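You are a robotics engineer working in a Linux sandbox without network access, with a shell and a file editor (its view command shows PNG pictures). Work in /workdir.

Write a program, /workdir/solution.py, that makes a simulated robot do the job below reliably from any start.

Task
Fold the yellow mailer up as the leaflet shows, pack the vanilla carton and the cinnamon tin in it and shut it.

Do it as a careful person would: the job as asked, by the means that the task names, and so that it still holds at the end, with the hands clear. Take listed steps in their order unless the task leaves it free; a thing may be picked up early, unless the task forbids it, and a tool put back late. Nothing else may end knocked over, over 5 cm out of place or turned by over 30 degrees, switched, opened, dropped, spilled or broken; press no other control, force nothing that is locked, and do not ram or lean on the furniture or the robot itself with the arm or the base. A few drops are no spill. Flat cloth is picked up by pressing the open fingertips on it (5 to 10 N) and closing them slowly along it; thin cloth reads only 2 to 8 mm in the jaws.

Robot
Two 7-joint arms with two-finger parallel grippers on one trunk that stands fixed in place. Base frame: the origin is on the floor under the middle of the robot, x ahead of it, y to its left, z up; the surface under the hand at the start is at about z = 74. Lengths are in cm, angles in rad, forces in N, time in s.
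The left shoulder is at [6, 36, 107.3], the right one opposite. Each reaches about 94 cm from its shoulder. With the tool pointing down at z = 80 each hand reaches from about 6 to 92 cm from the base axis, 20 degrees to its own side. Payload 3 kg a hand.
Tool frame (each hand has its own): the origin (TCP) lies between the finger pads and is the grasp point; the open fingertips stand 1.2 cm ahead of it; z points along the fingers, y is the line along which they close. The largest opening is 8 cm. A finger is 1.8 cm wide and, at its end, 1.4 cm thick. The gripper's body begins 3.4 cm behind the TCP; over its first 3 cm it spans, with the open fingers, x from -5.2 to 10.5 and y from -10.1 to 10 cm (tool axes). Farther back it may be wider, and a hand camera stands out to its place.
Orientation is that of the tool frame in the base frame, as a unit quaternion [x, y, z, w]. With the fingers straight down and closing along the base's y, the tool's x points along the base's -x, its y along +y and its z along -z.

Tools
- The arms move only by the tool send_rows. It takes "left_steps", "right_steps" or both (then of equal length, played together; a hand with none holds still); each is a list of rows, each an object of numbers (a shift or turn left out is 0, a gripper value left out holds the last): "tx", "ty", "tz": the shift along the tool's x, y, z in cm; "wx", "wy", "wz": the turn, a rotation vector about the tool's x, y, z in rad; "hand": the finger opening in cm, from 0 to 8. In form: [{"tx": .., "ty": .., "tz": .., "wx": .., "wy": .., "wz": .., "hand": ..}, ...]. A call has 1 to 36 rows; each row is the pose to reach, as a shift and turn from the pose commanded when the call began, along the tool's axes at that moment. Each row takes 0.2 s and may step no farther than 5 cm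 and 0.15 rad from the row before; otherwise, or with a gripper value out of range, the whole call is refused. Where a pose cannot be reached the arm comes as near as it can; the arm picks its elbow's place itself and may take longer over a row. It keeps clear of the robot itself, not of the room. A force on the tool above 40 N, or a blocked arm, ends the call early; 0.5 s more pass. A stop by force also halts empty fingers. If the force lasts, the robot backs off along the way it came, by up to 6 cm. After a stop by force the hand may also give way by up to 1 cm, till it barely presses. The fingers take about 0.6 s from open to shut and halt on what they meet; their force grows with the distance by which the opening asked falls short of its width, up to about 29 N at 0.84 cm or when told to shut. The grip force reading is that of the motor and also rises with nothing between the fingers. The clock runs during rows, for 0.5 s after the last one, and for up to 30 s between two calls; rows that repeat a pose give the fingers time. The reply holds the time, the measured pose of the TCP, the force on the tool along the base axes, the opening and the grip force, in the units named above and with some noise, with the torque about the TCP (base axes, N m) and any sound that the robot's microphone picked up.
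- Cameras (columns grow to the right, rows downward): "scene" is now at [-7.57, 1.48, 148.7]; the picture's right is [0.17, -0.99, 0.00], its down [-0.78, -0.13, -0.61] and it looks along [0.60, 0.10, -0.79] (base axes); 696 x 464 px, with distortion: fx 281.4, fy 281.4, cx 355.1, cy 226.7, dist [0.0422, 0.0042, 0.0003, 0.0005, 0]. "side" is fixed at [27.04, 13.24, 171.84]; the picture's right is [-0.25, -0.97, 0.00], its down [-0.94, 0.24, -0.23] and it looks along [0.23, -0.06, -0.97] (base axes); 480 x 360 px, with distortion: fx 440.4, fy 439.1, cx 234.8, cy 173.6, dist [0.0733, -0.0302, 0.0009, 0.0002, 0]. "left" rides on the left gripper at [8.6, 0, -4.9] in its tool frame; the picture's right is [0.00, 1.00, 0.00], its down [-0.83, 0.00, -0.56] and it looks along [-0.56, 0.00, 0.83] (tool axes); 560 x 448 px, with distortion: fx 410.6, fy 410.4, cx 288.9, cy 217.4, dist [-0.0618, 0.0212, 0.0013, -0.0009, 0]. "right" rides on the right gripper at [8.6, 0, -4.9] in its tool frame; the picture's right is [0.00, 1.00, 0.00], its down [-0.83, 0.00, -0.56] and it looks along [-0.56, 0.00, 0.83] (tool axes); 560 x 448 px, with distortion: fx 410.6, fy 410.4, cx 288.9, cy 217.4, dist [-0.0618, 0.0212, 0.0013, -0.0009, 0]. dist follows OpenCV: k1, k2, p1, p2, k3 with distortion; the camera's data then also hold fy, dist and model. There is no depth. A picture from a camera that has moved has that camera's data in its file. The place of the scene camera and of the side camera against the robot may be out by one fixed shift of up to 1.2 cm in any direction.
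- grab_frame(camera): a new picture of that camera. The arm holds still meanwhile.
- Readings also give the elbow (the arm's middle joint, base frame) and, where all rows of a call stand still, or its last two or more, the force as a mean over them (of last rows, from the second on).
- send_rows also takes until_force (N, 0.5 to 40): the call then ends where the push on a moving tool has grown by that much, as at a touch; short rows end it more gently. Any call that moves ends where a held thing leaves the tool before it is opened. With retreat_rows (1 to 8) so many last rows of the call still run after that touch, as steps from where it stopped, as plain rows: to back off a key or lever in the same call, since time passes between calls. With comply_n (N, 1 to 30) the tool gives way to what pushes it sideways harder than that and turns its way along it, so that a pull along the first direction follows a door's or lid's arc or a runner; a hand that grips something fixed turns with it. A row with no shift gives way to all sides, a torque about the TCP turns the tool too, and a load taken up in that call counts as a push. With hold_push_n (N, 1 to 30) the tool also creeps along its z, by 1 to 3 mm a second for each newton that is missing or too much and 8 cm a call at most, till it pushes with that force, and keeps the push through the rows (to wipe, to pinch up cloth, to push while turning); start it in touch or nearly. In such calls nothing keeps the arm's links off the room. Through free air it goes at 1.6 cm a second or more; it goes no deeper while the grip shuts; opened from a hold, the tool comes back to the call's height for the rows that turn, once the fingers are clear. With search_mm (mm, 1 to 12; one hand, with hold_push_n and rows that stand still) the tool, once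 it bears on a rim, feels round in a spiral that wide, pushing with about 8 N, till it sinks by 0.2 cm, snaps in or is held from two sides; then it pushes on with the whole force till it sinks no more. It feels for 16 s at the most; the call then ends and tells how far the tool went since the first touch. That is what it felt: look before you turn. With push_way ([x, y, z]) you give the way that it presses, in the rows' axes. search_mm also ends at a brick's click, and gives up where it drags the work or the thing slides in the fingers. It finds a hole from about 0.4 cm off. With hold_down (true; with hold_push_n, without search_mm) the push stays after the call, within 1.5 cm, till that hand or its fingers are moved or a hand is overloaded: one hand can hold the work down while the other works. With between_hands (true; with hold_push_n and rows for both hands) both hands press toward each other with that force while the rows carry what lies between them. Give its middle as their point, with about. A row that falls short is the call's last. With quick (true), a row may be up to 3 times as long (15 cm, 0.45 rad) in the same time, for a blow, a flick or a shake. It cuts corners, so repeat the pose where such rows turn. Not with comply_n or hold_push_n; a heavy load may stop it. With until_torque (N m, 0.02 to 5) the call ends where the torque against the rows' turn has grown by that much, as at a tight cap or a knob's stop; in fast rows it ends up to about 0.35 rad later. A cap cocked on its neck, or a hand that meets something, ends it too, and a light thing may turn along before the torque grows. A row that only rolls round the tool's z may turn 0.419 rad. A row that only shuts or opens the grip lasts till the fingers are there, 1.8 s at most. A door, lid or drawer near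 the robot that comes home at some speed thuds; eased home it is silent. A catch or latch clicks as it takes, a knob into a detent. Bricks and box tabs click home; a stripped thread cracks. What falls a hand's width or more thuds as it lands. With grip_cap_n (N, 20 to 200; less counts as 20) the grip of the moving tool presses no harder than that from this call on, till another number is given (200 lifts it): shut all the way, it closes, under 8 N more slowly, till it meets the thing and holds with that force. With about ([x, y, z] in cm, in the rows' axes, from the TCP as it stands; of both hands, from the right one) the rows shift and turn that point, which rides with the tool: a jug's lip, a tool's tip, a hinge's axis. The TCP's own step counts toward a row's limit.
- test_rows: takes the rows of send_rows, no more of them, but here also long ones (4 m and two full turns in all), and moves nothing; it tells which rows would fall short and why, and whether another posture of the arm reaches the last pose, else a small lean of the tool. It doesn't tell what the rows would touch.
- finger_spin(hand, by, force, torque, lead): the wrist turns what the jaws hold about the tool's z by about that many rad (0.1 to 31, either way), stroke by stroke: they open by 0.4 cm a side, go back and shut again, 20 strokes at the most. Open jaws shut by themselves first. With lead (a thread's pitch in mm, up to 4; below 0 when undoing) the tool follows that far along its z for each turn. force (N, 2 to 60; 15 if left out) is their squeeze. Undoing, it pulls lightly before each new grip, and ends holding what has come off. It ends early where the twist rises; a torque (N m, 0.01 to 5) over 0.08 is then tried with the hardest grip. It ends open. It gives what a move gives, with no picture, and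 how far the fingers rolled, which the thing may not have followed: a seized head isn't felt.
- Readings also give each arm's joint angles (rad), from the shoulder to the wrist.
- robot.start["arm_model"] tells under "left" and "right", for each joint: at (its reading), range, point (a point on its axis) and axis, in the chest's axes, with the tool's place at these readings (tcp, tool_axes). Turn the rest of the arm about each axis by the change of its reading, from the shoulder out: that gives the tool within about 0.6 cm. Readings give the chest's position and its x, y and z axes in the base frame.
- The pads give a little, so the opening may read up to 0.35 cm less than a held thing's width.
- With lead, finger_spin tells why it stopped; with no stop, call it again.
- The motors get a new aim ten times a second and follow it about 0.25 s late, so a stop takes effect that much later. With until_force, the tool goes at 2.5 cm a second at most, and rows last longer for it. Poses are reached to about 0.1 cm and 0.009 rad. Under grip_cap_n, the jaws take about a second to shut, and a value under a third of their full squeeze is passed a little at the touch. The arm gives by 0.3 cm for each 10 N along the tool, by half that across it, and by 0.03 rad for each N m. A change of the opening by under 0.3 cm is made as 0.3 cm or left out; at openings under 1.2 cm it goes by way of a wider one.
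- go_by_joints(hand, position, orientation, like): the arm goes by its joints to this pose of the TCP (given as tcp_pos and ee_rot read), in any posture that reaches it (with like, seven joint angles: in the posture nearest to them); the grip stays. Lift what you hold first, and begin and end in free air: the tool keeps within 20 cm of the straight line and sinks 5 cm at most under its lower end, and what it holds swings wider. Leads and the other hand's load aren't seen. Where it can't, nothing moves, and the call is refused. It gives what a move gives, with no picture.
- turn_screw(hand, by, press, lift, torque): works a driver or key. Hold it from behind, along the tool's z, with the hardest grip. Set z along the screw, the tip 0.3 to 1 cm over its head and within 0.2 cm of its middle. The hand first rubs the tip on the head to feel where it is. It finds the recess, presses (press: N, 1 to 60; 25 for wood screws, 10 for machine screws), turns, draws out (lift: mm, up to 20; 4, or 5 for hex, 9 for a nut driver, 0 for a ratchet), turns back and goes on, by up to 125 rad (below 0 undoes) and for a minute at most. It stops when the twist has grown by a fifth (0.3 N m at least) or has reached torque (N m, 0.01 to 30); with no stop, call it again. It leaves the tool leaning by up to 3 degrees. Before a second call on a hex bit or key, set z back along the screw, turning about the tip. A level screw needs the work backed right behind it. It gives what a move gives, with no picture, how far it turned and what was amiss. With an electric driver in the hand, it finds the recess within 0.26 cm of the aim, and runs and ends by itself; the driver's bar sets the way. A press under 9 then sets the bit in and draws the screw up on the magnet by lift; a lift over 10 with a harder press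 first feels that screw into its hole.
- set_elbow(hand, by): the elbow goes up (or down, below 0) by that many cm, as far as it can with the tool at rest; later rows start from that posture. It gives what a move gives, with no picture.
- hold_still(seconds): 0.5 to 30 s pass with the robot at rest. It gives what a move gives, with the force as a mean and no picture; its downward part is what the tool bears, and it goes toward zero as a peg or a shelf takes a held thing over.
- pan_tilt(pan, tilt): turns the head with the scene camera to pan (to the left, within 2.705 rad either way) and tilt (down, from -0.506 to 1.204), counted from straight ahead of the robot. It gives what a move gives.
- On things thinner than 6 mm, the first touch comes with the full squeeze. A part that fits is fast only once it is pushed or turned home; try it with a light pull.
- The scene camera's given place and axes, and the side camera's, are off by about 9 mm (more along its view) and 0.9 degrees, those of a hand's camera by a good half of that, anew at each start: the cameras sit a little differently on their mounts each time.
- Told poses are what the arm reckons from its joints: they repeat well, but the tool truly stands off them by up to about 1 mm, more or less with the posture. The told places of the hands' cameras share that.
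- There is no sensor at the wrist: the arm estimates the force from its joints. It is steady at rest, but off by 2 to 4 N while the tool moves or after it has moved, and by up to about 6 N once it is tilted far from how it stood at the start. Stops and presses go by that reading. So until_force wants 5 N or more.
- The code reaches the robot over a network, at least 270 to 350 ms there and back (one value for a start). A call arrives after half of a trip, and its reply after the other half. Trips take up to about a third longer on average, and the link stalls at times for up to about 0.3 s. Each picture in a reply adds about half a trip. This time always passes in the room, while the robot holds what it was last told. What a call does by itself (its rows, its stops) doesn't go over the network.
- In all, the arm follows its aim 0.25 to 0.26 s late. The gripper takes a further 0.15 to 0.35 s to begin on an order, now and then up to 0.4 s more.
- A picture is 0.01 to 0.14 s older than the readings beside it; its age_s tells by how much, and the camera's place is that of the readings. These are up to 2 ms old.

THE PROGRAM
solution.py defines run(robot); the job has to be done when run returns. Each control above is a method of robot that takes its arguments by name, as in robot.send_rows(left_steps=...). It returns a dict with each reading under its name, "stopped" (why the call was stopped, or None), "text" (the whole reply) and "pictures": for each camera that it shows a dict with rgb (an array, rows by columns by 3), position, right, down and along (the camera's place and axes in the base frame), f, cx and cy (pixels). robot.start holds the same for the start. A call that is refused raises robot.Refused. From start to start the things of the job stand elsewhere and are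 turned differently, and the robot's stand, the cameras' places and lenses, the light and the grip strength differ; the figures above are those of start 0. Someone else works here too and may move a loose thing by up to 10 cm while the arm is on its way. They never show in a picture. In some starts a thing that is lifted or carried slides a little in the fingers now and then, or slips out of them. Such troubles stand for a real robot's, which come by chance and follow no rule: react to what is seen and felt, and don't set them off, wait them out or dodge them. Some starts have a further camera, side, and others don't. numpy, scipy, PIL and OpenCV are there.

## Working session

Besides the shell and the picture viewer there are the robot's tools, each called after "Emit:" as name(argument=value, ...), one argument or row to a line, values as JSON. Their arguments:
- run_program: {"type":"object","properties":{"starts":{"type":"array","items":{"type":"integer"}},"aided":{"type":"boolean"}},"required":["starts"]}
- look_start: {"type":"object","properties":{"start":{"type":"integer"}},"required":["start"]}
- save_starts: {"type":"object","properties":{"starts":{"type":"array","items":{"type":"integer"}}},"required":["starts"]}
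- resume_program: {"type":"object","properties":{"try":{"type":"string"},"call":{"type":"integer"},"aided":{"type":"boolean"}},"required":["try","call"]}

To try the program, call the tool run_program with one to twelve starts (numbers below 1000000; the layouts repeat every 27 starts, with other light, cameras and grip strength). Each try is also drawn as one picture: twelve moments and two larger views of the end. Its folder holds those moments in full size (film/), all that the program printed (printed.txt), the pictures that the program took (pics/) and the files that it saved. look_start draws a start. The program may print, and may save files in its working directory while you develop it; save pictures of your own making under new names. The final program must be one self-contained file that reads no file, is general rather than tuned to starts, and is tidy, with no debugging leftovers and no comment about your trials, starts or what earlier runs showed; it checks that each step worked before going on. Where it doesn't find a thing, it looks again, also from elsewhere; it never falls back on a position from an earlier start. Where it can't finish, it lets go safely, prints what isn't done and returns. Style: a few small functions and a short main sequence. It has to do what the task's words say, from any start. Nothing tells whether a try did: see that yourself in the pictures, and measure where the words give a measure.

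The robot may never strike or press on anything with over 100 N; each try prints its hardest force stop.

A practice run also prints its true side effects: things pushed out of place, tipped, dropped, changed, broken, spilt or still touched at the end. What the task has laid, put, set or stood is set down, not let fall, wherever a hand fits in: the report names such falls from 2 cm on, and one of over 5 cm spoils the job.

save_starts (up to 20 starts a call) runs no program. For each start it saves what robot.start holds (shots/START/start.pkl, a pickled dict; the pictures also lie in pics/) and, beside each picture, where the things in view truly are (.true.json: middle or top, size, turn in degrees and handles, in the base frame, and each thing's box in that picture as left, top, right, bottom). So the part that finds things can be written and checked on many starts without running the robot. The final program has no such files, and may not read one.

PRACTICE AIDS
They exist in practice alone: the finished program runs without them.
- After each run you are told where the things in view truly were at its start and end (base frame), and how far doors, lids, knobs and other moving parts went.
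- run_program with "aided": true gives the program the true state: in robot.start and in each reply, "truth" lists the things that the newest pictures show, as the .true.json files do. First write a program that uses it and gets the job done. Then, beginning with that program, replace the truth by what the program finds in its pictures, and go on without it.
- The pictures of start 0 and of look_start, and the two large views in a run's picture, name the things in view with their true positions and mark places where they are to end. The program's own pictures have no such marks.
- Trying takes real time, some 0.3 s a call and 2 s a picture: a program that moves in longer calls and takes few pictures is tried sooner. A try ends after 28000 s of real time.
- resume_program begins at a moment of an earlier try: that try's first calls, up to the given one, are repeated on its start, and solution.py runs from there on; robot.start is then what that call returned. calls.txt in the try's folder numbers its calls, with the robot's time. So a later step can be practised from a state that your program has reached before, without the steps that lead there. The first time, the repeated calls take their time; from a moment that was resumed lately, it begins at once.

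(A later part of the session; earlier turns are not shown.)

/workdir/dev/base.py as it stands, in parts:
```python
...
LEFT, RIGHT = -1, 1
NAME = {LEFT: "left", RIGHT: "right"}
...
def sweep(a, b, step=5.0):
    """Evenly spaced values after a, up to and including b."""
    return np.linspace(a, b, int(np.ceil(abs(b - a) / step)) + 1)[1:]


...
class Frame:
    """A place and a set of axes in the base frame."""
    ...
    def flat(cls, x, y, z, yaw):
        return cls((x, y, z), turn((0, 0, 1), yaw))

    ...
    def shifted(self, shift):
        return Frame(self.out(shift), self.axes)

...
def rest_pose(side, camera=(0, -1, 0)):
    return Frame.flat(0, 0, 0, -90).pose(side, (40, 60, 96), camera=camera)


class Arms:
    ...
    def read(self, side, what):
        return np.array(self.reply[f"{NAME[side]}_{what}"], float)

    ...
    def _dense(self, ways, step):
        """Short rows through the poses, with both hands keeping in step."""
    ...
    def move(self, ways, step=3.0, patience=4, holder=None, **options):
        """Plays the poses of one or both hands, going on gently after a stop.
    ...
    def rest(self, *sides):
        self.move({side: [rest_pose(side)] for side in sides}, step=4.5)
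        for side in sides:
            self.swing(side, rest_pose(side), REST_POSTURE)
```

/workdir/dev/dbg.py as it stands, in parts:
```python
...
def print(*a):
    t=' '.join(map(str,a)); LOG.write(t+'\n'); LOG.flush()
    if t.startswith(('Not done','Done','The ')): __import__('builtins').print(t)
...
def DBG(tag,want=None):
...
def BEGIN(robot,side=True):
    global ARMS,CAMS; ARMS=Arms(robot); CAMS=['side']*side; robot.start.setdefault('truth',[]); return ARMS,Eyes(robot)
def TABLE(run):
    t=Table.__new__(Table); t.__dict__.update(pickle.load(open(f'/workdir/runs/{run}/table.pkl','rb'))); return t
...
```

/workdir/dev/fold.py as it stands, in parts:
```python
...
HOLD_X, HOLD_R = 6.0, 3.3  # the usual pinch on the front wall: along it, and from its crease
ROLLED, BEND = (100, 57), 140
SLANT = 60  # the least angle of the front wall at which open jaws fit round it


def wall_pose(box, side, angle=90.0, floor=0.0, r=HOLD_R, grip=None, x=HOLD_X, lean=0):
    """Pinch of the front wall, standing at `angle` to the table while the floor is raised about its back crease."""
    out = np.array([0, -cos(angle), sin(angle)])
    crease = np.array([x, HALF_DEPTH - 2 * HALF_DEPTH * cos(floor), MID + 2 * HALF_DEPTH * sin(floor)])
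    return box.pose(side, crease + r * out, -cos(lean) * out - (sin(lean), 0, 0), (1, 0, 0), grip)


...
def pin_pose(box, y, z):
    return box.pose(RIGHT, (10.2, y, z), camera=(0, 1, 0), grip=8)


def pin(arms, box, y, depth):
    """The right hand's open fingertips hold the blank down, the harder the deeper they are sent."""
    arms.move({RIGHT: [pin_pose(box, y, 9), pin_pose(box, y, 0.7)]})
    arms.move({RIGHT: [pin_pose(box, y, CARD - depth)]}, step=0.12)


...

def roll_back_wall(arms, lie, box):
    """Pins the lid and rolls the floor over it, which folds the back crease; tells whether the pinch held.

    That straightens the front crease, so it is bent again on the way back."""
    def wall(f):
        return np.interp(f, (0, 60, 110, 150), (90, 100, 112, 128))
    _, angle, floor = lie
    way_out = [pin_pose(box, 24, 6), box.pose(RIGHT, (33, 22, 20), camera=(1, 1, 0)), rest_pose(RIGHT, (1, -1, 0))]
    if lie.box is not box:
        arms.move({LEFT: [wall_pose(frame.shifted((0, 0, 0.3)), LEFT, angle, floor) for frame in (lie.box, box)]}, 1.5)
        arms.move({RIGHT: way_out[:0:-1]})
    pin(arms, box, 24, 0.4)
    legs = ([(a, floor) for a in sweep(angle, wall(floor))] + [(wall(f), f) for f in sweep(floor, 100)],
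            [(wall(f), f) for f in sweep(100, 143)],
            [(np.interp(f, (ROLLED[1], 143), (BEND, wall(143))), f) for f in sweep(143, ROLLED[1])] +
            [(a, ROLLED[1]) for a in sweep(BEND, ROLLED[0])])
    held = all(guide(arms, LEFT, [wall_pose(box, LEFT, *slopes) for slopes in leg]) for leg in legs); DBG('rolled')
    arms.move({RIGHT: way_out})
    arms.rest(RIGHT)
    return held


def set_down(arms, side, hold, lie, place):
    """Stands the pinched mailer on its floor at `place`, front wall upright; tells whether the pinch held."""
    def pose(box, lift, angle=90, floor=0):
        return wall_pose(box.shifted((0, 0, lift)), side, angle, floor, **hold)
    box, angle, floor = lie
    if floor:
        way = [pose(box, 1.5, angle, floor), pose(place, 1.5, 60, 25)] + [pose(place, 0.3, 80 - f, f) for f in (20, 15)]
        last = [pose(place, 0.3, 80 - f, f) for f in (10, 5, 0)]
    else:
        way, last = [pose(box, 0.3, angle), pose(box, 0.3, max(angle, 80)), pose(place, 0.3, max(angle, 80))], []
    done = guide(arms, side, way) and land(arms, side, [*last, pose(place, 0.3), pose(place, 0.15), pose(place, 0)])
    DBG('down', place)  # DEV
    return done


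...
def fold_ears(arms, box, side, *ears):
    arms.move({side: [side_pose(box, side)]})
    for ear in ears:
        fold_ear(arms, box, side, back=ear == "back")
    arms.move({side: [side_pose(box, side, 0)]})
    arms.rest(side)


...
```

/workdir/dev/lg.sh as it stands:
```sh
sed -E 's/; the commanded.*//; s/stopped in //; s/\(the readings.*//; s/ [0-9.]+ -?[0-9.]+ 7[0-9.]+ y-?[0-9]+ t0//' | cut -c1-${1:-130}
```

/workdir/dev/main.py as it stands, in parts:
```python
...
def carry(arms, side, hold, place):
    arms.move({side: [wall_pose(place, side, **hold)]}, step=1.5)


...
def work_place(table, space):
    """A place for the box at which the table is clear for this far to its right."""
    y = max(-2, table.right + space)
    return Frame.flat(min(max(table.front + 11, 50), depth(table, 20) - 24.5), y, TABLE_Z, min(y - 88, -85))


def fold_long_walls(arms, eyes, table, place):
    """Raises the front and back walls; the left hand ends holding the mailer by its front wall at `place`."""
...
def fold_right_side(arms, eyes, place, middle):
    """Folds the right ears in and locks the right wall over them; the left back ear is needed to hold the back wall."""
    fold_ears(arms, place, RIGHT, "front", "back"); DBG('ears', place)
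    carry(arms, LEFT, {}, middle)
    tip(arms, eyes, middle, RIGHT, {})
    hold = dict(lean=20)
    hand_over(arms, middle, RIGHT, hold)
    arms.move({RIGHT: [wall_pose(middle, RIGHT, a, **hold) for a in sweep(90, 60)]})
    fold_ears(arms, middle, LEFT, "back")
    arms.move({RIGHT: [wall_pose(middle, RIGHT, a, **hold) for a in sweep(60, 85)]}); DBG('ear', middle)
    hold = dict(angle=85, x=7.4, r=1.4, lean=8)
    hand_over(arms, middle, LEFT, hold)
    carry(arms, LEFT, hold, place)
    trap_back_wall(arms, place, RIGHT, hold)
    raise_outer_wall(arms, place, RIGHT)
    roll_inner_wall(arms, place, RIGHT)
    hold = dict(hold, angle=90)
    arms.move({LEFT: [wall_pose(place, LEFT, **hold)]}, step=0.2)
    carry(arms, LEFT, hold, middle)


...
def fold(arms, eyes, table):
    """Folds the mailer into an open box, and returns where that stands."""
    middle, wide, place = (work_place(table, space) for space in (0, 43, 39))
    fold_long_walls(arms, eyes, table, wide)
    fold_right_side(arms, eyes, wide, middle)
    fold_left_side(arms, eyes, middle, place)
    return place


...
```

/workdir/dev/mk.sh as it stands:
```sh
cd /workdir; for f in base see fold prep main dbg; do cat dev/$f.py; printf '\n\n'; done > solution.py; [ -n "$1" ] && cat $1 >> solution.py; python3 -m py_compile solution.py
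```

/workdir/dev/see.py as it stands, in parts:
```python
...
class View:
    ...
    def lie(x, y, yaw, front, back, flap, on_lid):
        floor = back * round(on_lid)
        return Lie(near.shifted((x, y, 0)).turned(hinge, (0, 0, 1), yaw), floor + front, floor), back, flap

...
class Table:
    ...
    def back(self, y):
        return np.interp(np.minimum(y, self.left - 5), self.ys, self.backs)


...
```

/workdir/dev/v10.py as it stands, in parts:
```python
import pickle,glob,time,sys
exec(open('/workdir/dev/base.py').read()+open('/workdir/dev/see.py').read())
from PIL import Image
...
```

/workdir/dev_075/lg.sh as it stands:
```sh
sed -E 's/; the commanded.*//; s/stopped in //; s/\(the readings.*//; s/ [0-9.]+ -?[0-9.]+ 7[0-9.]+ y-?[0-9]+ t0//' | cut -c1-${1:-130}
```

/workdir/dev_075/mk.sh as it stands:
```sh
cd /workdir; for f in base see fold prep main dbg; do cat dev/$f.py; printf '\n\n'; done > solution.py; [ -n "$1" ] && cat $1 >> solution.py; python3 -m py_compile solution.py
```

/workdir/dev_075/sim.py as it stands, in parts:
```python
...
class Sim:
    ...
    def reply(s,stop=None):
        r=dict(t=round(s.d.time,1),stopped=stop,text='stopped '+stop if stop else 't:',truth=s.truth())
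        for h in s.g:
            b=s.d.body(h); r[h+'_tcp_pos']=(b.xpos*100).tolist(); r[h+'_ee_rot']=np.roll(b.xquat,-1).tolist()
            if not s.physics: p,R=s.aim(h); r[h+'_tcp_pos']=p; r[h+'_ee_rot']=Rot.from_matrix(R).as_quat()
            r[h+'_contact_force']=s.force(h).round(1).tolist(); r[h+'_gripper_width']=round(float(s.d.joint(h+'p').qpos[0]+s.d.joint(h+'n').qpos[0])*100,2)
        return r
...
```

```bash
cd /workdir; for s in 16227 16201 16230 16233 16235 16240; do echo == $s; sed -n '/ shut /,/ ears /p' runs/097_start$s/log.txt | grep -v " ear[0-3] \| shut \| up \|lie area\|lost" | sh dev/lg.sh 130; done; grep "  J \|  ! " runs/097_start16227/log.txt | tail -3; grep -c "  ! " runs/097*/log.txt
```

```text
== 16227
   J roll_back_walll 0 [-0.782, 0.749, 1.325, 2.251, -0.595, 1.105, -0.578]
   J roll_back_walll 1 [-0.494, 1.019, 1.077, 1.759, -0.522, 1.438, -0.735]
255 bent 39.4 4.7 78.7 y-88 t56 bw=55.9 fw=82.7 L 3,-1,1 0.27 R 1,-3,7 7.98 
258 rolled 39.4 4.8 78.7 y-88 t56 fw=44.1 L 1,0,-1 0.27 R 2,-2,6 7.98 
   J set_downl 0 [-1.4, -0.689, 1.852, 2.861, -0.873, -0.485, 0.051]
   J landl 0 [-2.26, -0.271, 2.801, 2.717, 0.497, 0.182, -1.421]
   land True [-0.1  0.5  1.2] [-0.03 -0.01  0.08]
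276 down err -0.10 0.06 yaw 0.0 fw=89.0 L 0,0,1 0.27 R 0,-3,-1 7.98 
312 ears err -0.10 0.06 yaw 0.0  L 0,-1,5 0.27 R 0,-1,-2 6.03 
  ! 474.7  ["row 4 (left hand): the force on the tool changed by as much as was asked
== 16201
209 bent 42.7 -0.1 78.7 y-88 t57 bw=56.7 fw=81.8 L 3,-2,2 0.29 R 0,-1,7 7.98 
212 rolled 42.6 0.0 78.7 y-89 t56 fw=43.7 L 1,0,0 0.29 R 0,0,7 7.98 
STAND-IN set_downl (0, 0.9026899112000968) 7 8
223 before 50.3 -1.7 76.2 y-90 t22 fw=38.3 L -1,2,1 0.29 R -1,0,1 8.0 
228 down err -0.30 -0.10 yaw 0.0  L 0,2,0 0.0 R -1,0,0 8.0 
   lie [-0.2  0.3] a 60 f 0 true f 0 fw None yawerr -0.8
288 around err -0.13 -0.36 yaw 0.8  L -1,0,0 7.96 R 0,0,0 8.0 
293 taken err -0.14 -0.06 yaw -0.2 fw=59.0 L -1,0,0 0.27 R 0,0,0 8.0 
   land True [-1.8  0.   1. ] [ 0.02 -0.02  0.06]
296 down err -0.10 0.10 yaw 0.0 fw=88.1 L -2,0,1 0.27 R 0,0,-1 8.0 
328 ears err -0.10 0.10 yaw 0.0 bw=64.1 rbe=78 rfe=86 L 0,1,1 0.27 R 0,1,-1 6.03 
  ! 471.5  ["row 5 (left hand): the force on the tool changed by as much as was asked
== 16230
239 bent 47.7 0.2 78.8 y-89 t55 bw=54.4 fw=84.0 L 2,0,-3 0.23 R -1,-1,6 7.99 
242 rolled 47.6 0.2 78.9 y-89 t54 fw=45.8 L 1,0,-1 0.23 R -1,0,6 7.99 
STAND-IN set_downl (0, 0.06664756399835207) 1 8
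252 before 47.0 0.2 80.0 y-89 t62 bw=58.8 fw=38.2 L 0,2,-1 0.23 R 1,0,-1 7.99 
   land True [-0.9  1.7  1.2] [0.01 0.   0.08]
263 down err -0.10 0.10 yaw 0.0 fw=89.0 L -1,2,1 0.25 R 1,-2,-2 7.99 
293 ears err -0.20 0.10 yaw 0.0 bw=64.6 rbe=82 rfe=85 L 0,2,0 0.25 R 1,-2,-1 6.03 
  ! 438.7  ["row 4 (left hand): the force on the tool changed by as much as was asked
== 16233
326 bent 42.2 0.0 78.7 y-89 t56 bw=56.3 fw=82.2 L 2,-1,1 0.27 R 1,-1,9 7.96 
329 rolled 42.1 0.0 78.8 y-89 t56 fw=43.5 L 2,0,1 0.27 R -1,-1,10 7.96 
STAND-IN set_downl (0, 0.41791354443759293) 3 9
340 before 43.1 1.1 78.6 y-88 t54 fw=32.6 L 2,-1,3 0.27 R 0,-1,1 7.96 
   land True [ 0.1 -0.7  3.5] [ 0.04 -0.02  0.05]
351 down err -0.14 0.11 yaw 0.0 fw=88.4 L 0,-1,4 0.27 R 0,0,1 7.96 
383 ears err -0.25 0.02 yaw 0.0 bw=63.9 rbe=78 rfe=85 L 0,-1,1 0.27 R -1,1,1 6.01 
  ! 545.3  ["row 5 (left hand): the force on the tool changed by as much as was asked
== 16235
228 bent 46.8 -0.2 78.7 y-90 t55 bw=54.0 fw=84.0 L 2,-2,-1 0.29 R -1,1,5 7.96 
231 rolled 46.8 -0.2 78.8 y-90 t54 fw=45.0 L 0,-2,0 0.29 R 1,2,4 7.96 
STAND-IN set_downl (0, 0.5445592627816037) 4 8
242 before 48.9 -1.0 78.0 y-90 t43 bw=57.7 fw=32.6 L 1,-1,-1 0.29 R 1,0,-1 7.96 
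248 down err -1.00 -1.20 yaw 1.0  L 0,-1,-2 0.0 R 0,0,0 7.96 
   lie [-0.4 -2.7] a 99 f 60 true f 60 fw None yawerr 0.9
302 around err -0.40 2.66 yaw -0.9  L -1,-1,0 8.0 R 2,0,0 7.96 
307 taken err -0.40 2.66 yaw 0.1  L -1,-1,1 0.29 R 2,0,0 7.96 
   land True [-0.3  0.4 -0.3] [0.02 0.   0.04]
313 down err -0.40 0.10 yaw 0.0 fw=88.9 L 0,0,0 0.29 R 1,2,0 7.96 
345 ears err -0.30 0.10 yaw 0.0 bw=64.3 rbe=78 rfe=85 L -1,0,0 0.29 R 0,1,1 6.01 
  ! 571.8  ["row 5 (left hand): the force on the tool changed by as much as was asked
== 16240
305 bent 52.1 0.3 78.6 y-89 t55 bw=54.4 fw=83.7 L 1,-3,-2 0.27 R -2,0,8 7.99 
308 rolled 52.1 0.3 78.6 y-89 t55 fw=45.0 L 0,1,-1 0.27 R -1,0,7 7.99 
STAND-IN set_downl (0, 0.5056238323705091) 4 8
319 before 53.9 -0.5 77.9 y-89 t43 bw=57.9 fw=32.7 L -1,1,0 0.27 R 1,1,0 7.99 
325 down err -0.91 -1.44 yaw 3.5  L 0,2,-2 0.0 R 0,1,1 7.99 
   lie [-0.2 -2.3] a 99 f 56 true f 57 fw None yawerr 0.3
374 around err -0.50 2.41 yaw -0.3  L -1,-2,-1 7.99 R 1,1,0 7.99 
378 taken err -0.50 2.41 yaw -0.3  L -1,-2,-1 0.27 R 1,0,0 7.99 
   land True [-1.  -0.2 -0.9] [ 0.04 -0.02  0.06]
384 down err -0.50 0.15 yaw 0.5 fw=88.4 L -1,0,-1 0.24 R 0,0,0 7.99 
416 ears err -0.60 0.16 yaw 0.5 bw=64.3 rbe=77 rfe=85 L -2,-1,0 0.24 R -1,0,0 6.02 
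  ! 562.6  ["row 5 (left hand): the force on the tool changed by as much as was asked
   J landl 1 [-1.693, -0.503, 2.525, 2.391, 0.716, 0.429, -1.347]
  ! 444.8  ['stopped in row 3 (right hand): the held thing left the tool; the commanded pose is now the measured one']
  ! 474.7  ["stopped in row 4 (left hand): the force on the tool changed by as much as was asked; the commanded pose now lies on the row's line, as far along as th"]
runs/097_start16201/log.txt:2
runs/097_start16227/log.txt:3
runs/097_start16230/log.txt:2
runs/097_start16233/log.txt:3
runs/097_start16235/log.txt:3
runs/097_start16240/log.txt:3
```

```bash
cd /workdir; awk '$2>238 && $2<280' runs/097_start16227/calls.txt | tr '\n' ';'; grep "  ! " runs/097_start16227/log.txt | head -1; for r in 091_start10800 083_start8100 079_start5400; do echo; awk '{d=$2-p; p=$2; if (d>8.9) printf "%s:%s(%.0f) ", $1,$2,d}' runs/$r/calls.txt; done
```

```text
123 239.6 s send_rows;124 241.8 s send_rows;125 247.9 s send_rows;126 250.5 s send_rows;127 255.0 s send_rows;128 255.4 s grab_frame;129 258.1 s send_rows;130 258.5 s grab_frame;131 264.4 s send_rows;132 266.4 s send_rows;133 267.9 s go_by_joints;134 270.9 s send_rows;135 275.9 s send_rows;136 276.2 s grab_frame;137 279.9 s send_rows;  ! 92.6  ['stopped in row 4 (right hand): the held thing left the tool; the commanded pose is now the measured one']
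```

```bash
cd /workdir; cat > dev/x14.py <<'E'
def run(robot):
    arms,eyes=BEGIN(robot); table=TABLE('097_start16227')
    J=lambda t:print(t,arms.reply['t'],arms.reply['left_joint angles'],arms.reply['left_elbow'],arms.reply['left_tcp_pos'])
    J('start')
    p,r=arms.pose(LEFT); place=work_place(table,43); box=Frame.flat(36,4.5,74,-90)
    q=wall_pose(box,LEFT,*ROLLED)[0]; box=Frame.flat(*(box.origin+p-q)[:2],74,-90); print(box.origin,place.origin)
    def pose(box, lift, angle=90, floor=0): return wall_pose(box.shifted((0, 0, lift)), LEFT, angle, floor)
    way = [pose(box, 1.5, *ROLLED), pose(place, 1.5, 60, 25)] + [pose(place, 0.3, 80 - f, f) for f in (20, 15,10,5,0)]
    for row in arms._dense({LEFT:way},3.0)[LEFT]:
        arms.move({LEFT:[row]}); J('row')
E
sh dev/mk.sh dev/x14.py
```

```text
(no output)
```

Emit:
resume_program(
  try="097_start16227",
  call=133,
  aided=true,
)

```text
start 16227: the program ran to its end; ended at 280 s after 12 calls; force stops 0; side effects: gift mailer front is still touched; picture: runs/098_start16227/film.png
truly, at the start (base frame, cm): yellow mailer middle [48.8, 6.6, 74.1], turned -48.0 degrees; vanilla carton middle [51.8, 36.4, 74.8], turned 83.0 degrees; yellow mailer inside top [49.1, 6.9, 74.3], turned -48.0 degrees; cinnamon tin middle [51.8, -21.0, 74.8], turned 1.0 degrees; yellow mailer left lid wing middle [54.5, 25.1, 74.1], turned to 0.0 degrees (shut 90.0, open 0.0); yellow mailer tuck flap middle [66.9, 23.0, 74.1], turned to -0.0 degrees (shut 90.0, open 0.0); yellow mailer lid middle [61.1, 17.7, 74.1], turned to -0.0 degrees (shut 90.0, open 0.0); leaflet middle [84.6, 21.4, 87.3], turned -97.0 degrees; yellow mailer left back ear middle [47.6, 20.2, 74.1], turned to 0.0 degrees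 (shut 90.0, open 0.0); grater housing middle [57.5, -34.0, 79.0], turned -90.0 degrees; yellow mailer back wall middle [55.0, 12.2, 74.1], turned to -0.0 degrees (shut 90.0, open 0.0); yellow mailer right lid wing middle [67.7, 10.4, 74.1], turned to 0.0 degrees (shut 90.0, open 0.0); shredding drum middle [47.5, -34.5, 79.5], turned -90.0 degrees; yellow mailer right inner wall middle [61.0, -7.0, 74.1], turned to 0.0 degrees (shut 90.0, open 0.0); yellow mailer right wall top middle [58.9, -4.6, 74.1], turned to 0.0 degrees (shut 90.0, open 0.0); yellow mailer left outer wall middle [40.9, 15.4, 74.1], turned to -0.0 degrees (shut 90.0, open 0.0)
truly, at the end (base frame, cm): yellow mailer middle [47.4, 14.6, 74.2], turned -85.0 degrees; vanilla carton middle [61.8, 29.5, 74.8], turned 178.0 degrees; yellow mailer inside top [47.8, 14.6, 74.4], turned -85.0 degrees; cinnamon tin middle [61.5, -19.1, 74.8], turned 22.0 degrees; yellow mailer left front ear middle [40.6, 24.9, 77.1], turned to 0.0 degrees (shut 90.0, open 0.0); yellow mailer front wall middle [41.5, 14.1, 77.2], turned to 78.4 degrees (shut 90.0, open 0.0); yellow mailer left outer wall middle [46.4, 26.3, 74.2], turned to 0.1 degrees (shut 90.0, open 0.0); yellow mailer left wall top middle [46.1, 29.6, 74.2], turned to 0.0 degrees (shut 90.0, open 0.0); yellow mailer left back ear middle [53.5, 26.0, 76.5], turned to 0.0 degrees (shut 90.0, open 0.0); yellow mailer left inner wall middle [45.8, 32.8, 74.3], turned to 0.0 degrees (shut 90.0, open 0.0); yellow mailer back wall middle [54.5, 15.2, 76.6], turned to 55.9 degrees (shut 90.0, open 0.0); yellow mailer right front ear middle [42.5, 3.3, 77.1], turned to 1.1 degrees (shut 90.0, open 0.0); yellow mailer left lid wing middle [58.3, 25.4, 83.3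], turned to 0.1 degrees (shut 90.0, open 0.0); grater housing middle [57.5, -34.0, 79.0], turned -90.0 degrees; yellow mailer right outer wall middle [48.4, 2.8, 74.3], turned to 0.7 degrees (shut 90.0, open 0.0); yellow mailer lid middle [59.2, 15.6, 83.3], turned to -0.1 degrees (shut 90.0, open 0.0)
truly, parts that move: yellow mailer left lid wing turns from 90 (shut) to 0 (open) degrees: 0 at the start, 0 to 0.1 on the way, 0.1 at the end; yellow mailer tuck flap turns from 90 (shut) to 0 (open) degrees: -0 at the start, -0 to 0.3 on the way, 0.3 at the end; yellow mailer lid turns from 90 (shut) to 0 (open) degrees: -0 at the start, -0.1 to 2.6 on the way, -0.1 at the end; yellow mailer left back ear turns from 90 (shut) to 0 (open) degrees: 0 at the start, -0.6 to 0.6 on the way, 0 at the end; yellow mailer back wall turns from 90 (shut) to 0 (open) degrees: -0 at the start, -0 to 138.1 on the way, 55.9 at the end; yellow mailer right lid wing turns from 90 (shut) to 0 (open) degrees: 0 at the start, 0 to 1.4 on the way, 1.4 at the end; yellow mailer right inner wall turns from 90 (shut) to 0 (open) degrees: 0 at the start, 0 to 0 on the way, 0 at the end; yellow mailer right wall top turns from 90 (shut) to 0 (open) degrees: 0 at the start, 0 to 0.1 on the way, 0.1 at the end
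```

```bash
cd /workdir; cat runs/098*/log.txt
```

```text
start 265.2 [-0.96, 0.579, 1.506, 2.595, -0.686, 0.799, -0.4] [22.91, 45.8, 133.49] [36.87, 10.62, 87.7]
[36.57068478  4.62       74.        ] [47.25 14.5  74.  ]
row 266.3 [-1.016, 0.583, 1.585, 2.592, -0.679, 0.846, -0.428] [22.11, 46.29, 133.83] [36.84, 10.6, 89.13]
row 267.4 [-1.089, 0.51, 1.609, 2.66, -0.785, 0.724, -0.365] [20.31, 45.58, 135.0] [37.46, 12.13, 88.25]
row 268.4 [-1.171, 0.419, 1.641, 2.723, -0.911, 0.593, -0.274] [18.43, 44.19, 136.4] [37.95, 13.73, 87.48]
row 269.5 [-1.225, 0.293, 1.644, 2.77, -1.059, 0.438, -0.148] [16.7, 41.33, 137.7] [38.55, 15.3, 86.61]
row 270.7 [-1.26, 0.11, 1.637, 2.796, -1.246, 0.246, 0.047] [14.69, 36.31, 138.79] [39.07, 16.84, 85.79]
row 272.2 [-1.258, -0.422, 1.63, 2.784, -1.374, -0.218, 0.363] [9.69, 20.7, 135.9] [39.57, 18.32, 84.94]
row 273.5 [-1.23, -0.82, 1.679, 2.878, -0.977, -0.562, 0.202] [5.81, 10.91, 128.21] [40.21, 19.91, 84.14]
row 274.5 [-1.29, -0.82, 1.81, 2.902, -0.778, -0.581, 0.068] [6.89, 10.29, 127.38] [39.8, 19.94, 82.12]
row 275.5 [-1.396, -0.703, 1.841, 2.857, -0.904, -0.494, 0.079] [10.01, 12.78, 130.02] [39.88, 19.93, 81.35]
row 276.6 [-1.546, -0.583, 1.922, 2.803, -1.04, -0.401, 0.091] [13.3, 16.0, 132.1] [40.03, 19.88, 80.63]
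row 278.5 [-1.855, -0.421, 2.155, 2.73, -1.23, -0.241, 0.15] [17.4, 21.5, 134.3] [40.32, 19.99, 79.72]
row 279.7 [-2.492, -0.279, 2.766, 2.731, -1.047, -0.04, -0.14] [20.7, 28.71, 135.59] [40.64, 20.07, 78.85]
```

```bash
cd /workdir; python3 - <<'E'
s=open('dev/fold.py').read()
old=s[s.index('def roll_back_wall'):s.index('def set_down(')]
new='''def roll_back_wall(arms, lie, box):
    """Pins the lid and rolls the floor over it, which folds the back crease; tells whether the pinch held.

    This straightens the front crease, which is therefore bent again on the way back."""
    _, angle, floor = lie
    way_out = [pin_pose(box, 24, 6), box.pose(RIGHT, (33, 22, 20), camera=(1, 1, 0)), rest_pose(RIGHT, (1, -1, 0))]
    if lie.box is not box:
        arms.move({LEFT: [wall_pose(frame.shifted((0, 0, 0.3)), LEFT, angle, floor) for frame in (lie.box, box)]}, 1.5)
        arms.move({RIGHT: way_out[:0:-1]})
    pin(arms, box, 24, 0.4)
    stops = (angle, floor), (90 + floor / 6, floor), (110, 110), (125, 143), (140, 57), ON_LID
    held = all(guide(arms, LEFT, [wall_pose(box, LEFT, *slopes) for slopes in sweep(start, end)])
               for start, end in zip(stops, stops[1:])); DBG('rolled')
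    arms.move({RIGHT: way_out})
    arms.rest(RIGHT)
    return held


'''
s=s.replace(old,new).replace("ROLLED, BEND = (100, 57), 140\n","").replace("fit round it\n","fit round it\nON_LID = 100, 57  # the slopes of front wall and floor when the rolled mailer rests on its lid\n")
old=s[s.index('    if floor:\n        way = [pose(box, 1.5'):s.index('    else:\n        way, last = [pose(box, 0.3')]
s=s.replace(old,'''    if floor:
        rolling = [pose(place, 0.3, *slopes) for slopes in sweep((55, 25), (80, 0))]
        way, last = [pose(box, 1.5, angle, floor), pose(place, 1.5, 60, 25), *rolling[:2]], rolling[2:]
''')
open('dev/fold.py','w').write(s)
b=open('dev/base.py').read()
b=b.replace('''"""Evenly spaced values after a, up to and including b."""
    return np.linspace(a, b, int(np.ceil(abs(b - a) / step)) + 1)[1:]''','''"""Evenly spaced values (or tuples of them) after a, up to and including b."""
    return np.linspace(a, b, int(np.ceil(np.abs(np.subtract(b, a)).max() / step)) + 1)[1:]''')
open('dev/base.py','w').write(b)
m=open('dev/main.py').read().replace("*ROLLED","*ON_LID")
m=m.replace('''    fold_ears(arms, place, RIGHT, "front", "back"); DBG''','''    carry(arms, LEFT, {}, place)
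    fold_ears(arms, place, RIGHT, "front", "back"); DBG''').replace("fold_long_walls(arms, eyes, table, wide)","fold_long_walls(arms, eyes, table, middle)")
open('dev/main.py','w').write(m)
E
LIM=0.24 python3 dev/k11.py 0 6 8 5 | cut -c1-250
cat > dev/x15.py <<'E'
# plain job with joint logs of the holder
import sys
_guide=guide
def guide(arms,side,poses,**o):
    ok=_guide(arms,side,poses,**o); print('   J',sys._getframe(1).f_code.co_name,ok,np.round(arms.reply[NAME[side]+'_joint angles'],1),arms.read(side,'gripper_width')); return ok
E
sh dev/mk.sh dev/x15.py
```

```text
0 f28 L52 l:take_fron(j4=0.19) r:fold_ear(j2=0.09) r:hand_over(j4=0.15) l:hand_over(j4=0.24) l:fold_ears(j4=0.13) l:fold_ear(j2=0.16,j4=0.11) r:trap_back(j2=0.14) r:raise_out(j2=0.19) {'leaflet': -0.1}
6 f34 L42 r:fold_ears(j4=0.22) r:fold_ear(j2=0.20,j4=0.18) r:hand_over(j4=0.13) l:hand_over(j4=0.22) l:fold_ears(j4=0.11) l:fold_ear(j2=0.16,j4=0.09) r:trap_back(j2=0.21) r:let_go(j4=0.17) {}
8 f38 L27 r:fold_ear(j2=0.23,j4=0.22) l:fold_ears(j4=0.24) l:fold_ear(j2=0.18,j4=0.21) r:trap_back(j2=0.22) {}
5 f44 L47 r:fold_ear(j2=0.16) l:fold_ear(j2=0.19) r:trap_back(j2=0.13) r:raise_out(j2=0.23) {}
```

Emit:
run_program(
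  starts=[10808,10826,16227,16233],
  aided=true,
)

```text
start 10808: the program ran to its end; ended at 1029 s after 491 calls; force stops 0; side effects: none; picture: runs/099_start10808/film.png
truly, at the start (base frame, cm): yellow mailer middle [53.9, -17.3, 74.1], turned -69.0 degrees; vanilla carton middle [64.0, 15.4, 74.8], turned -6.0 degrees; yellow mailer inside top [54.2, -17.2, 74.3], turned -69.0 degrees; cinnamon tin middle [45.6, -46.7, 74.8], turned -76.0 degrees; yellow mailer left inner wall middle [47.2, -0.2, 74.1], turned to 0.0 degrees (shut 90.0, open 0.0); yellow mailer left wall top middle [48.4, -3.3, 74.1], turned to 0.0 degrees (shut 90.0, open 0.0); yellow mailer right front ear middle [50.1, -30.4, 74.1], turned to -0.0 degrees (shut 90.0, open 0.0); yellow mailer left outer wall middle [49.6, -6.3, 74.1], turned to -0.0 degrees (shut 90.0, open 0.0); shredding drum middle [57.5, -59.5, 79.5], turned -90.0 degrees; yellow mailer left front ear middle [42.3, -10.2, 74.1], turned to -0.0 degrees (shut 90.0, open 0.0); yellow mailer right inner wall middle [60.5, -34.4, 74.1], turned to 0.0 degrees (shut 90.0, open 0.0); yellow mailer right wall top middle [59.3, -31.4, 74.1], turned to 0.0 degrees (shut 90.0, open 0.0); yellow mailer right outer wall middle [58.1, -28.3, 74.1], turned to -0.0 degrees (shut 90.0, open 0.0); yellow dish middle [47.0, -59.0, 76.1], turned -90.0 degrees; yellow mailer left back ear middle [57.6, -4.2, 74.1], turned to 0.0 degrees (shut 90.0, open 0.0); yellow mailer front wall middle [46.1, -20.3, 74.1], turned to 0.0 degrees (shut 90.0, open 0.0)
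truly, at the end (base frame, cm): vanilla carton middle [50.5, 1.0, 75.1], turned 0.0 degrees; hinge pin middle [60.7, 36.5, 74.8], turned -90.0 degrees; drip tray middle [61.7, 46.0, 75.0], turned -90.0 degrees; heat dial middle [70.5, 33.5, 74.8], turned -90.0 degrees; shredding drum middle [57.5, -59.5, 79.5], turned -90.0 degrees; grater housing middle [67.5, -59.0, 79.0], turned -90.0 degrees; overflow ring middle [77.0, 43.5, 74.5], turned -90.0 degrees; yellow dish middle [47.0, -59.0, 76.1], turned -90.0 degrees; yellow mailer right wall top middle [49.9, -10.5, 80.0], turned to 93.8 degrees (shut 90.0, open 0.0); yellow mailer right outer wall middle [49.9, -10.8, 77.1], turned to 89.5 degrees (shut 90.0, open 0.0); yellow mailer right inner wall middle [49.9, -10.1, 77.1], turned to 85.5 degrees (shut 90.0, open 0.0); yellow mailer right lid wing middle [49.9, -9.5, 77.7], turned to 95.7 degrees (shut 90.0, open 0.0); grater column middle [48.5, -71.0, 77.7], turned -90.0 degrees; yellow mailer left wall top middle [49.9, 6.6, 80.0], turned to 91.9 degrees (shut 90.0, open 0.0); yellow mailer left outer wall middle [49.9, 6.9, 77.1], turned to 89.5 degrees (shut 90.0, open 0.0); yellow mailer left inner wall middle [49.9, 6.2, 77.1], turned to 87.4 degrees (shut 90.0, open 0.0)
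truly, parts that move: yellow mailer left inner wall turns from 90 (shut) to 0 (open) degrees: 0 at the start, 0 to 108.7 on the way, 87.4 at the end; yellow mailer left wall top turns from 90 (shut) to 0 (open) degrees: 0 at the start, 0 to 92 on the way, 91.9 at the end; yellow mailer right front ear turns from 90 (shut) to 0 (open) degrees: -0 at the start, -0.5 to 163.8 on the way, 89.5 at the end; yellow mailer left outer wall turns from 90 (shut) to 0 (open) degrees: -0 at the start, -2.7 to 90.4 on the way, 89.5 at the end; yellow mailer left front ear turns from 90 (shut) to 0 (open) degrees: -0 at the start, -1.2 to 165.2 on the way, 90.2 at the end; yellow mailer right inner wall turns from 90 (shut) to 0 (open) degrees: 0 at the start, 0 to 110.6 on the way, 85.5 at the end; yellow mailer right wall top turns from 90 (shut) to 0 (open) degrees: 0 at the start, 0 to 98.8 on the way, 93.8 at the end; yellow mailer right outer wall turns from 90 (shut) to 0 (open) degrees: -0 at the start, -2.5 to 90.4 on the way, 89.5 at the end
Done: the mailer is folded, packed and shut.

start 10826: the program ran to its end; ended at 806 s after 391 calls; force stops 0; side effects: none; picture: runs/099_start10826/film.png
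truly, at the start (base frame, cm): yellow mailer middle [59.1, -6.5, 74.1], turned 16.0 degrees; vanilla carton middle [74.4, 18.3, 74.8], turned 62.0 degrees; yellow mailer inside top [58.9, -6.1, 74.3], turned 16.0 degrees; cinnamon tin middle [45.6, -25.0, 74.8], turned -71.0 degrees; yellow mailer left front ear middle [50.8, -17.3, 74.1], turned to -0.0 degrees (shut 90.0, open 0.0); yellow mailer left outer wall middle [47.7, -9.6, 74.1], turned to -0.0 degrees (shut 90.0, open 0.0); yellow mailer right lid wing middle [64.1, 12.1, 74.1], turned to 0.0 degrees (shut 90.0, open 0.0); yellow mailer left wall top middle [44.5, -10.5, 74.1], turned to -0.0 degrees (shut 90.0, open 0.0); yellow mailer front wall middle [61.3, -14.5, 74.1], turned to 0.0 degrees (shut 90.0, open 0.0); yellow mailer left inner wall middle [41.4, -11.4, 74.1], turned to 0.0 degrees (shut 90.0, open 0.0); yellow mailer tuck flap middle [52.5, 17.0, 74.1], turned to -0.0 degrees (shut 90.0, open 0.0); yellow mailer lid middle [54.6, 9.5, 74.1], turned to -0.0 degrees (shut 90.0, open 0.0); yellow mailer right back ear middle [67.3, 4.3, 74.1], turned to 0.0 degrees (shut 90.0, open 0.0); yellow mailer left back ear middle [46.4, -1.5, 74.1], turned to 0.0 degrees (shut 90.0, open 0.0); yellow mailer back wall middle [56.8, 1.6, 74.1], turned to -0.0 degrees (shut 90.0, open 0.0); yellow mailer right front ear middle [71.7, -11.5, 74.1], turned to -0.0 degrees (shut 90.0, open 0.0)
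truly, at the end (base frame, cm): yellow mailer middle [49.7, -1.8, 74.1], turned -89.0 degrees; vanilla carton middle [50.6, 1.1, 75.1], turned -179.0 degrees; shredding drum middle [57.5, -49.5, 79.5], turned -90.0 degrees; grater housing middle [67.5, -49.0, 79.0], turned -90.0 degrees; hinge pin middle [60.7, 46.5, 74.8], turned -90.0 degrees; heat dial middle [70.5, 43.5, 74.8], turned -90.0 degrees; yellow dish middle [47.0, -49.0, 76.1], turned -90.0 degrees; drip tray middle [61.7, 56.0, 75.0], turned -90.0 degrees; grater column middle [48.5, -61.0, 77.7], turned -90.0 degrees; overflow ring middle [77.0, 53.5, 74.5], turned -90.0 degrees; yellow mailer right wall top middle [49.8, -10.4, 80.0], turned to 93.8 degrees (shut 90.0, open 0.0); grater base middle [63.5, -68.0, 76.0], turned -90.0 degrees; yellow mailer right outer wall middle [49.8, -10.7, 77.1], turned to 89.5 degrees (shut 90.0, open 0.0); yellow mailer right inner wall middle [49.8, -10.0, 77.1], turned to 85.5 degrees (shut 90.0, open 0.0); cheddar chunk middle [48.5, -70.0, 76.1], turned -90.0 degrees; yellow mailer left wall top middle [49.6, 6.7, 80.0], turned to 91.5 degrees (shut 90.0, open 0.0)
truly, parts that move: yellow mailer left front ear turns from 90 (shut) to 0 (open) degrees: -0 at the start, -1.5 to 163.6 on the way, 89.5 at the end; yellow mailer left outer wall turns from 90 (shut) to 0 (open) degrees: -0 at the start, -2.7 to 90.4 on the way, 89.5 at the end; yellow mailer right lid wing turns from 90 (shut) to 0 (open) degrees: 0 at the start, 0 to 172 on the way, 95.7 at the end; yellow mailer left wall top turns from 90 (shut) to 0 (open) degrees: -0 at the start, -0 to 99.4 on the way, 91.5 at the end; yellow mailer front wall turns from 90 (shut) to 0 (open) degrees: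 0 at the start, -12 to 91.2 on the way, 89.3 at the end; yellow mailer left inner wall turns from 90 (shut) to 0 (open) degrees: 0 at the start, 0 to 110.2 on the way, 87.8 at the end; yellow mailer tuck flap turns from 90 (shut) to 0 (open) degrees: -0 at the start, -0 to 116.2 on the way, 88.1 at the end; yellow mailer lid turns from 90 (shut) to 0 (open) degrees: -0 at the start, -1 to 91.5 on the way, 91.5 at the end
Done: the mailer is folded, packed and shut.

start 16227: the program ran to its end; ended at 870 s after 440 calls; force stops 0; side effects: none; picture: runs/099_start16227/film.png
truly, at the start (base frame, cm): yellow mailer middle [48.8, 6.6, 74.1], turned -48.0 degrees; vanilla carton middle [51.8, 36.4, 74.8], turned 83.0 degrees; yellow mailer inside top [49.1, 6.9, 74.3], turned -48.0 degrees; cinnamon tin middle [51.8, -21.0, 74.8], turned 1.0 degrees; yellow mailer left lid wing middle [54.5, 25.1, 74.1], turned to 0.0 degrees (shut 90.0, open 0.0); yellow mailer tuck flap middle [66.9, 23.0, 74.1], turned to -0.0 degrees (shut 90.0, open 0.0); yellow mailer lid middle [61.1, 17.7, 74.1], turned to -0.0 degrees (shut 90.0, open 0.0); leaflet middle [84.6, 21.4, 87.3], turned -97.0 degrees; yellow mailer left back ear middle [47.6, 20.2, 74.1], turned to 0.0 degrees (shut 90.0, open 0.0); grater housing middle [57.5, -34.0, 79.0], turned -90.0 degrees; yellow mailer back wall middle [55.0, 12.2, 74.1], turned to -0.0 degrees (shut 90.0, open 0.0); yellow mailer right lid wing middle [67.7, 10.4, 74.1], turned to 0.0 degrees (shut 90.0, open 0.0); shredding drum middle [47.5, -34.5, 79.5], turned -90.0 degrees; yellow mailer right inner wall middle [61.0, -7.0, 74.1], turned to 0.0 degrees (shut 90.0, open 0.0); yellow mailer right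 wall top middle [58.9, -4.6, 74.1], turned to 0.0 degrees (shut 90.0, open 0.0); yellow mailer left outer wall middle [40.9, 15.4, 74.1], turned to -0.0 degrees (shut 90.0, open 0.0)
truly, at the end (base frame, cm): yellow mailer middle [47.1, 10.5, 74.1], turned -84.0 degrees; vanilla carton middle [47.2, 13.8, 75.1], turned -175.0 degrees; yellow mailer inside top [47.5, 10.5, 74.3], turned -84.0 degrees; grater housing middle [57.5, -34.0, 79.0], turned -90.0 degrees; shredding drum middle [47.5, -34.5, 79.5], turned -90.0 degrees; leaflet middle [77.4, -53.0, 87.3], turned -90.0 degrees; grater base middle [53.5, -53.0, 76.0], turned -90.0 degrees; heat dial middle [60.5, 58.5, 74.8], turned -90.0 degrees; grater column middle [38.5, -46.0, 77.7], turned -90.0 degrees; yellow mailer left wall top middle [46.2, 18.9, 80.0], turned to 91.5 degrees (shut 90.0, open 0.0); yellow dish middle [37.0, -34.0, 76.1], turned -90.0 degrees; yellow mailer left outer wall middle [46.2, 19.3, 77.1], turned to 89.5 degrees (shut 90.0, open 0.0); yellow mailer left inner wall middle [46.3, 18.6, 77.1], turned to 87.8 degrees (shut 90.0, open 0.0); yellow mailer left lid wing middle [46.4, 17.9, 77.7], turned to 96.5 degrees (shut 90.0, open 0.0); hinge pin middle [50.7, 61.5, 74.8], turned -90.0 degrees; leaflet middle [84.6, 21.4, 87.3], turned -97.0 degrees
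truly, parts that move: yellow mailer left lid wing turns from 90 (shut) to 0 (open) degrees: 0 at the start, 0 to 172 on the way, 96.5 at the end; yellow mailer tuck flap turns from 90 (shut) to 0 (open) degrees: -0 at the start, -0 to 113.9 on the way, 88.1 at the end; yellow mailer lid turns from 90 (shut) to 0 (open) degrees: -0 at the start, -1.2 to 91.5 on the way, 91.5 at the end; yellow mailer left back ear turns from 90 (shut) to 0 (open) degrees: 0 at the start, -0.6 to 157.6 on the way, 89.5 at the end; yellow mailer back wall turns from 90 (shut) to 0 (open) degrees: -0 at the start, -0 to 138.2 on the way, 91.1 at the end; yellow mailer right lid wing turns from 90 (shut) to 0 (open) degrees: 0 at the start, 0 to 172 on the way, 101.9 at the end; yellow mailer right inner wall turns from 90 (shut) to 0 (open) degrees: 0 at the start, 0 to 109.5 on the way, 85.7 at the end; yellow mailer right wall top turns from 90 (shut) to 0 (open) degrees: 0 at the start, 0 to 99.1 on the way, 93.6 at the end
Done: the mailer is folded, packed and shut.

start 16233: the program ran to its end; ended at 911 s after 419 calls; force stops 0; side effects: none; picture: runs/099_start16233/film.png
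truly, at the start (base frame, cm): yellow mailer middle [56.0, -10.7, 74.1], turned 97.0 degrees; vanilla carton middle [51.0, 18.1, 74.8], turned -111.0 degrees; yellow mailer inside top [55.6, -10.8, 74.3], turned 97.0 degrees; cinnamon tin middle [40.4, -31.4, 74.8], turned 118.0 degrees; shredding drum middle [52.5, -44.5, 79.5], turned -90.0 degrees; grater housing middle [62.5, -44.0, 79.0], turned -90.0 degrees; yellow mailer left inner wall middle [58.2, -28.9, 74.1], turned to 0.0 degrees (shut 90.0, open 0.0); yellow mailer left wall top middle [57.8, -25.7, 74.1], turned to 0.0 degrees (shut 90.0, open 0.0); yellow dish middle [42.0, -44.0, 76.1], turned -90.0 degrees; yellow mailer left outer wall middle [57.4, -22.4, 74.1], turned to -0.0 degrees (shut 90.0, open 0.0); yellow mailer left back ear middle [49.2, -22.5, 74.1], turned to 0.0 degrees (shut 90.0, open 0.0); yellow mailer right inner wall middle [53.7, 7.5, 74.1], turned to 0.0 degrees (shut 90.0, open 0.0); grater column middle [43.5, -56.0, 77.7], turned -90.0 degrees; yellow mailer left front ear middle [65.5, -20.5, 74.1], turned to -0.0 degrees (shut 90.0, open 0.0); yellow mailer right wall top middle [54.1, 4.3, 74.1], turned to 0.0 degrees (shut 90.0, open 0.0); yellow mailer left lid wing middle [40.7, -22.5, 74.1], turned to 0.0 degrees (shut 90.0, open 0.0)
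truly, at the end (base frame, cm): yellow mailer middle [45.8, -0.6, 74.1], turned -88.0 degrees; vanilla carton middle [46.6, 2.5, 75.1], turned 2.0 degrees; grater housing middle [62.5, -44.0, 79.0], turned -90.0 degrees; shredding drum middle [52.5, -44.5, 79.5], turned -90.0 degrees; heat dial middle [65.5, 48.5, 74.8], turned -90.0 degrees; hinge pin middle [55.7, 51.5, 74.8], turned -90.0 degrees; yellow dish middle [42.0, -44.0, 76.1], turned -90.0 degrees; grater column middle [43.5, -56.0, 77.7], turned -90.0 degrees; drip tray middle [56.7, 61.0, 75.0], turned -90.0 degrees; overflow ring middle [72.0, 58.5, 74.5], turned -90.0 degrees; grater base middle [58.5, -63.0, 76.0], turned -90.0 degrees; leaflet middle [82.4, -63.0, 87.3], turned -90.0 degrees; cheddar chunk middle [43.5, -65.0, 76.1], turned -90.0 degrees; yellow mailer right wall top middle [46.0, -9.1, 80.0], turned to 93.8 degrees (shut 90.0, open 0.0); yellow mailer left wall top middle [45.6, 7.9, 80.0], turned to 91.8 degrees (shut 90.0, open 0.0); yellow mailer right outer wall middle [46.1, -9.5, 77.1], turned to 89.5 degrees (shut 90.0, open 0.0)
truly, parts that move: yellow mailer left inner wall turns from 90 (shut) to 0 (open) degrees: 0 at the start, 0 to 108.5 on the way, 87.5 at the end; yellow mailer left wall top turns from 90 (shut) to 0 (open) degrees: 0 at the start, 0 to 91.9 on the way, 91.8 at the end; yellow mailer left outer wall turns from 90 (shut) to 0 (open) degrees: -0 at the start, -2.8 to 90.4 on the way, 89.5 at the end; yellow mailer left back ear turns from 90 (shut) to 0 (open) degrees: 0 at the start, -0.5 to 157.7 on the way, 89.5 at the end; yellow mailer right inner wall turns from 90 (shut) to 0 (open) degrees: 0 at the start, 0 to 111.5 on the way, 85.5 at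 the end; yellow mailer left front ear turns from 90 (shut) to 0 (open) degrees: -0 at the start, -1.5 to 164.9 on the way, 90.1 at the end; yellow mailer right wall top turns from 90 (shut) to 0 (open) degrees: 0 at the start, 0 to 97.8 on the way, 93.8 at the end; yellow mailer left lid wing turns from 90 (shut) to 0 (open) degrees: 0 at the start, 0 to 172 on the way, 101.9 at the end
Done: the mailer is folded, packed and shut.
```

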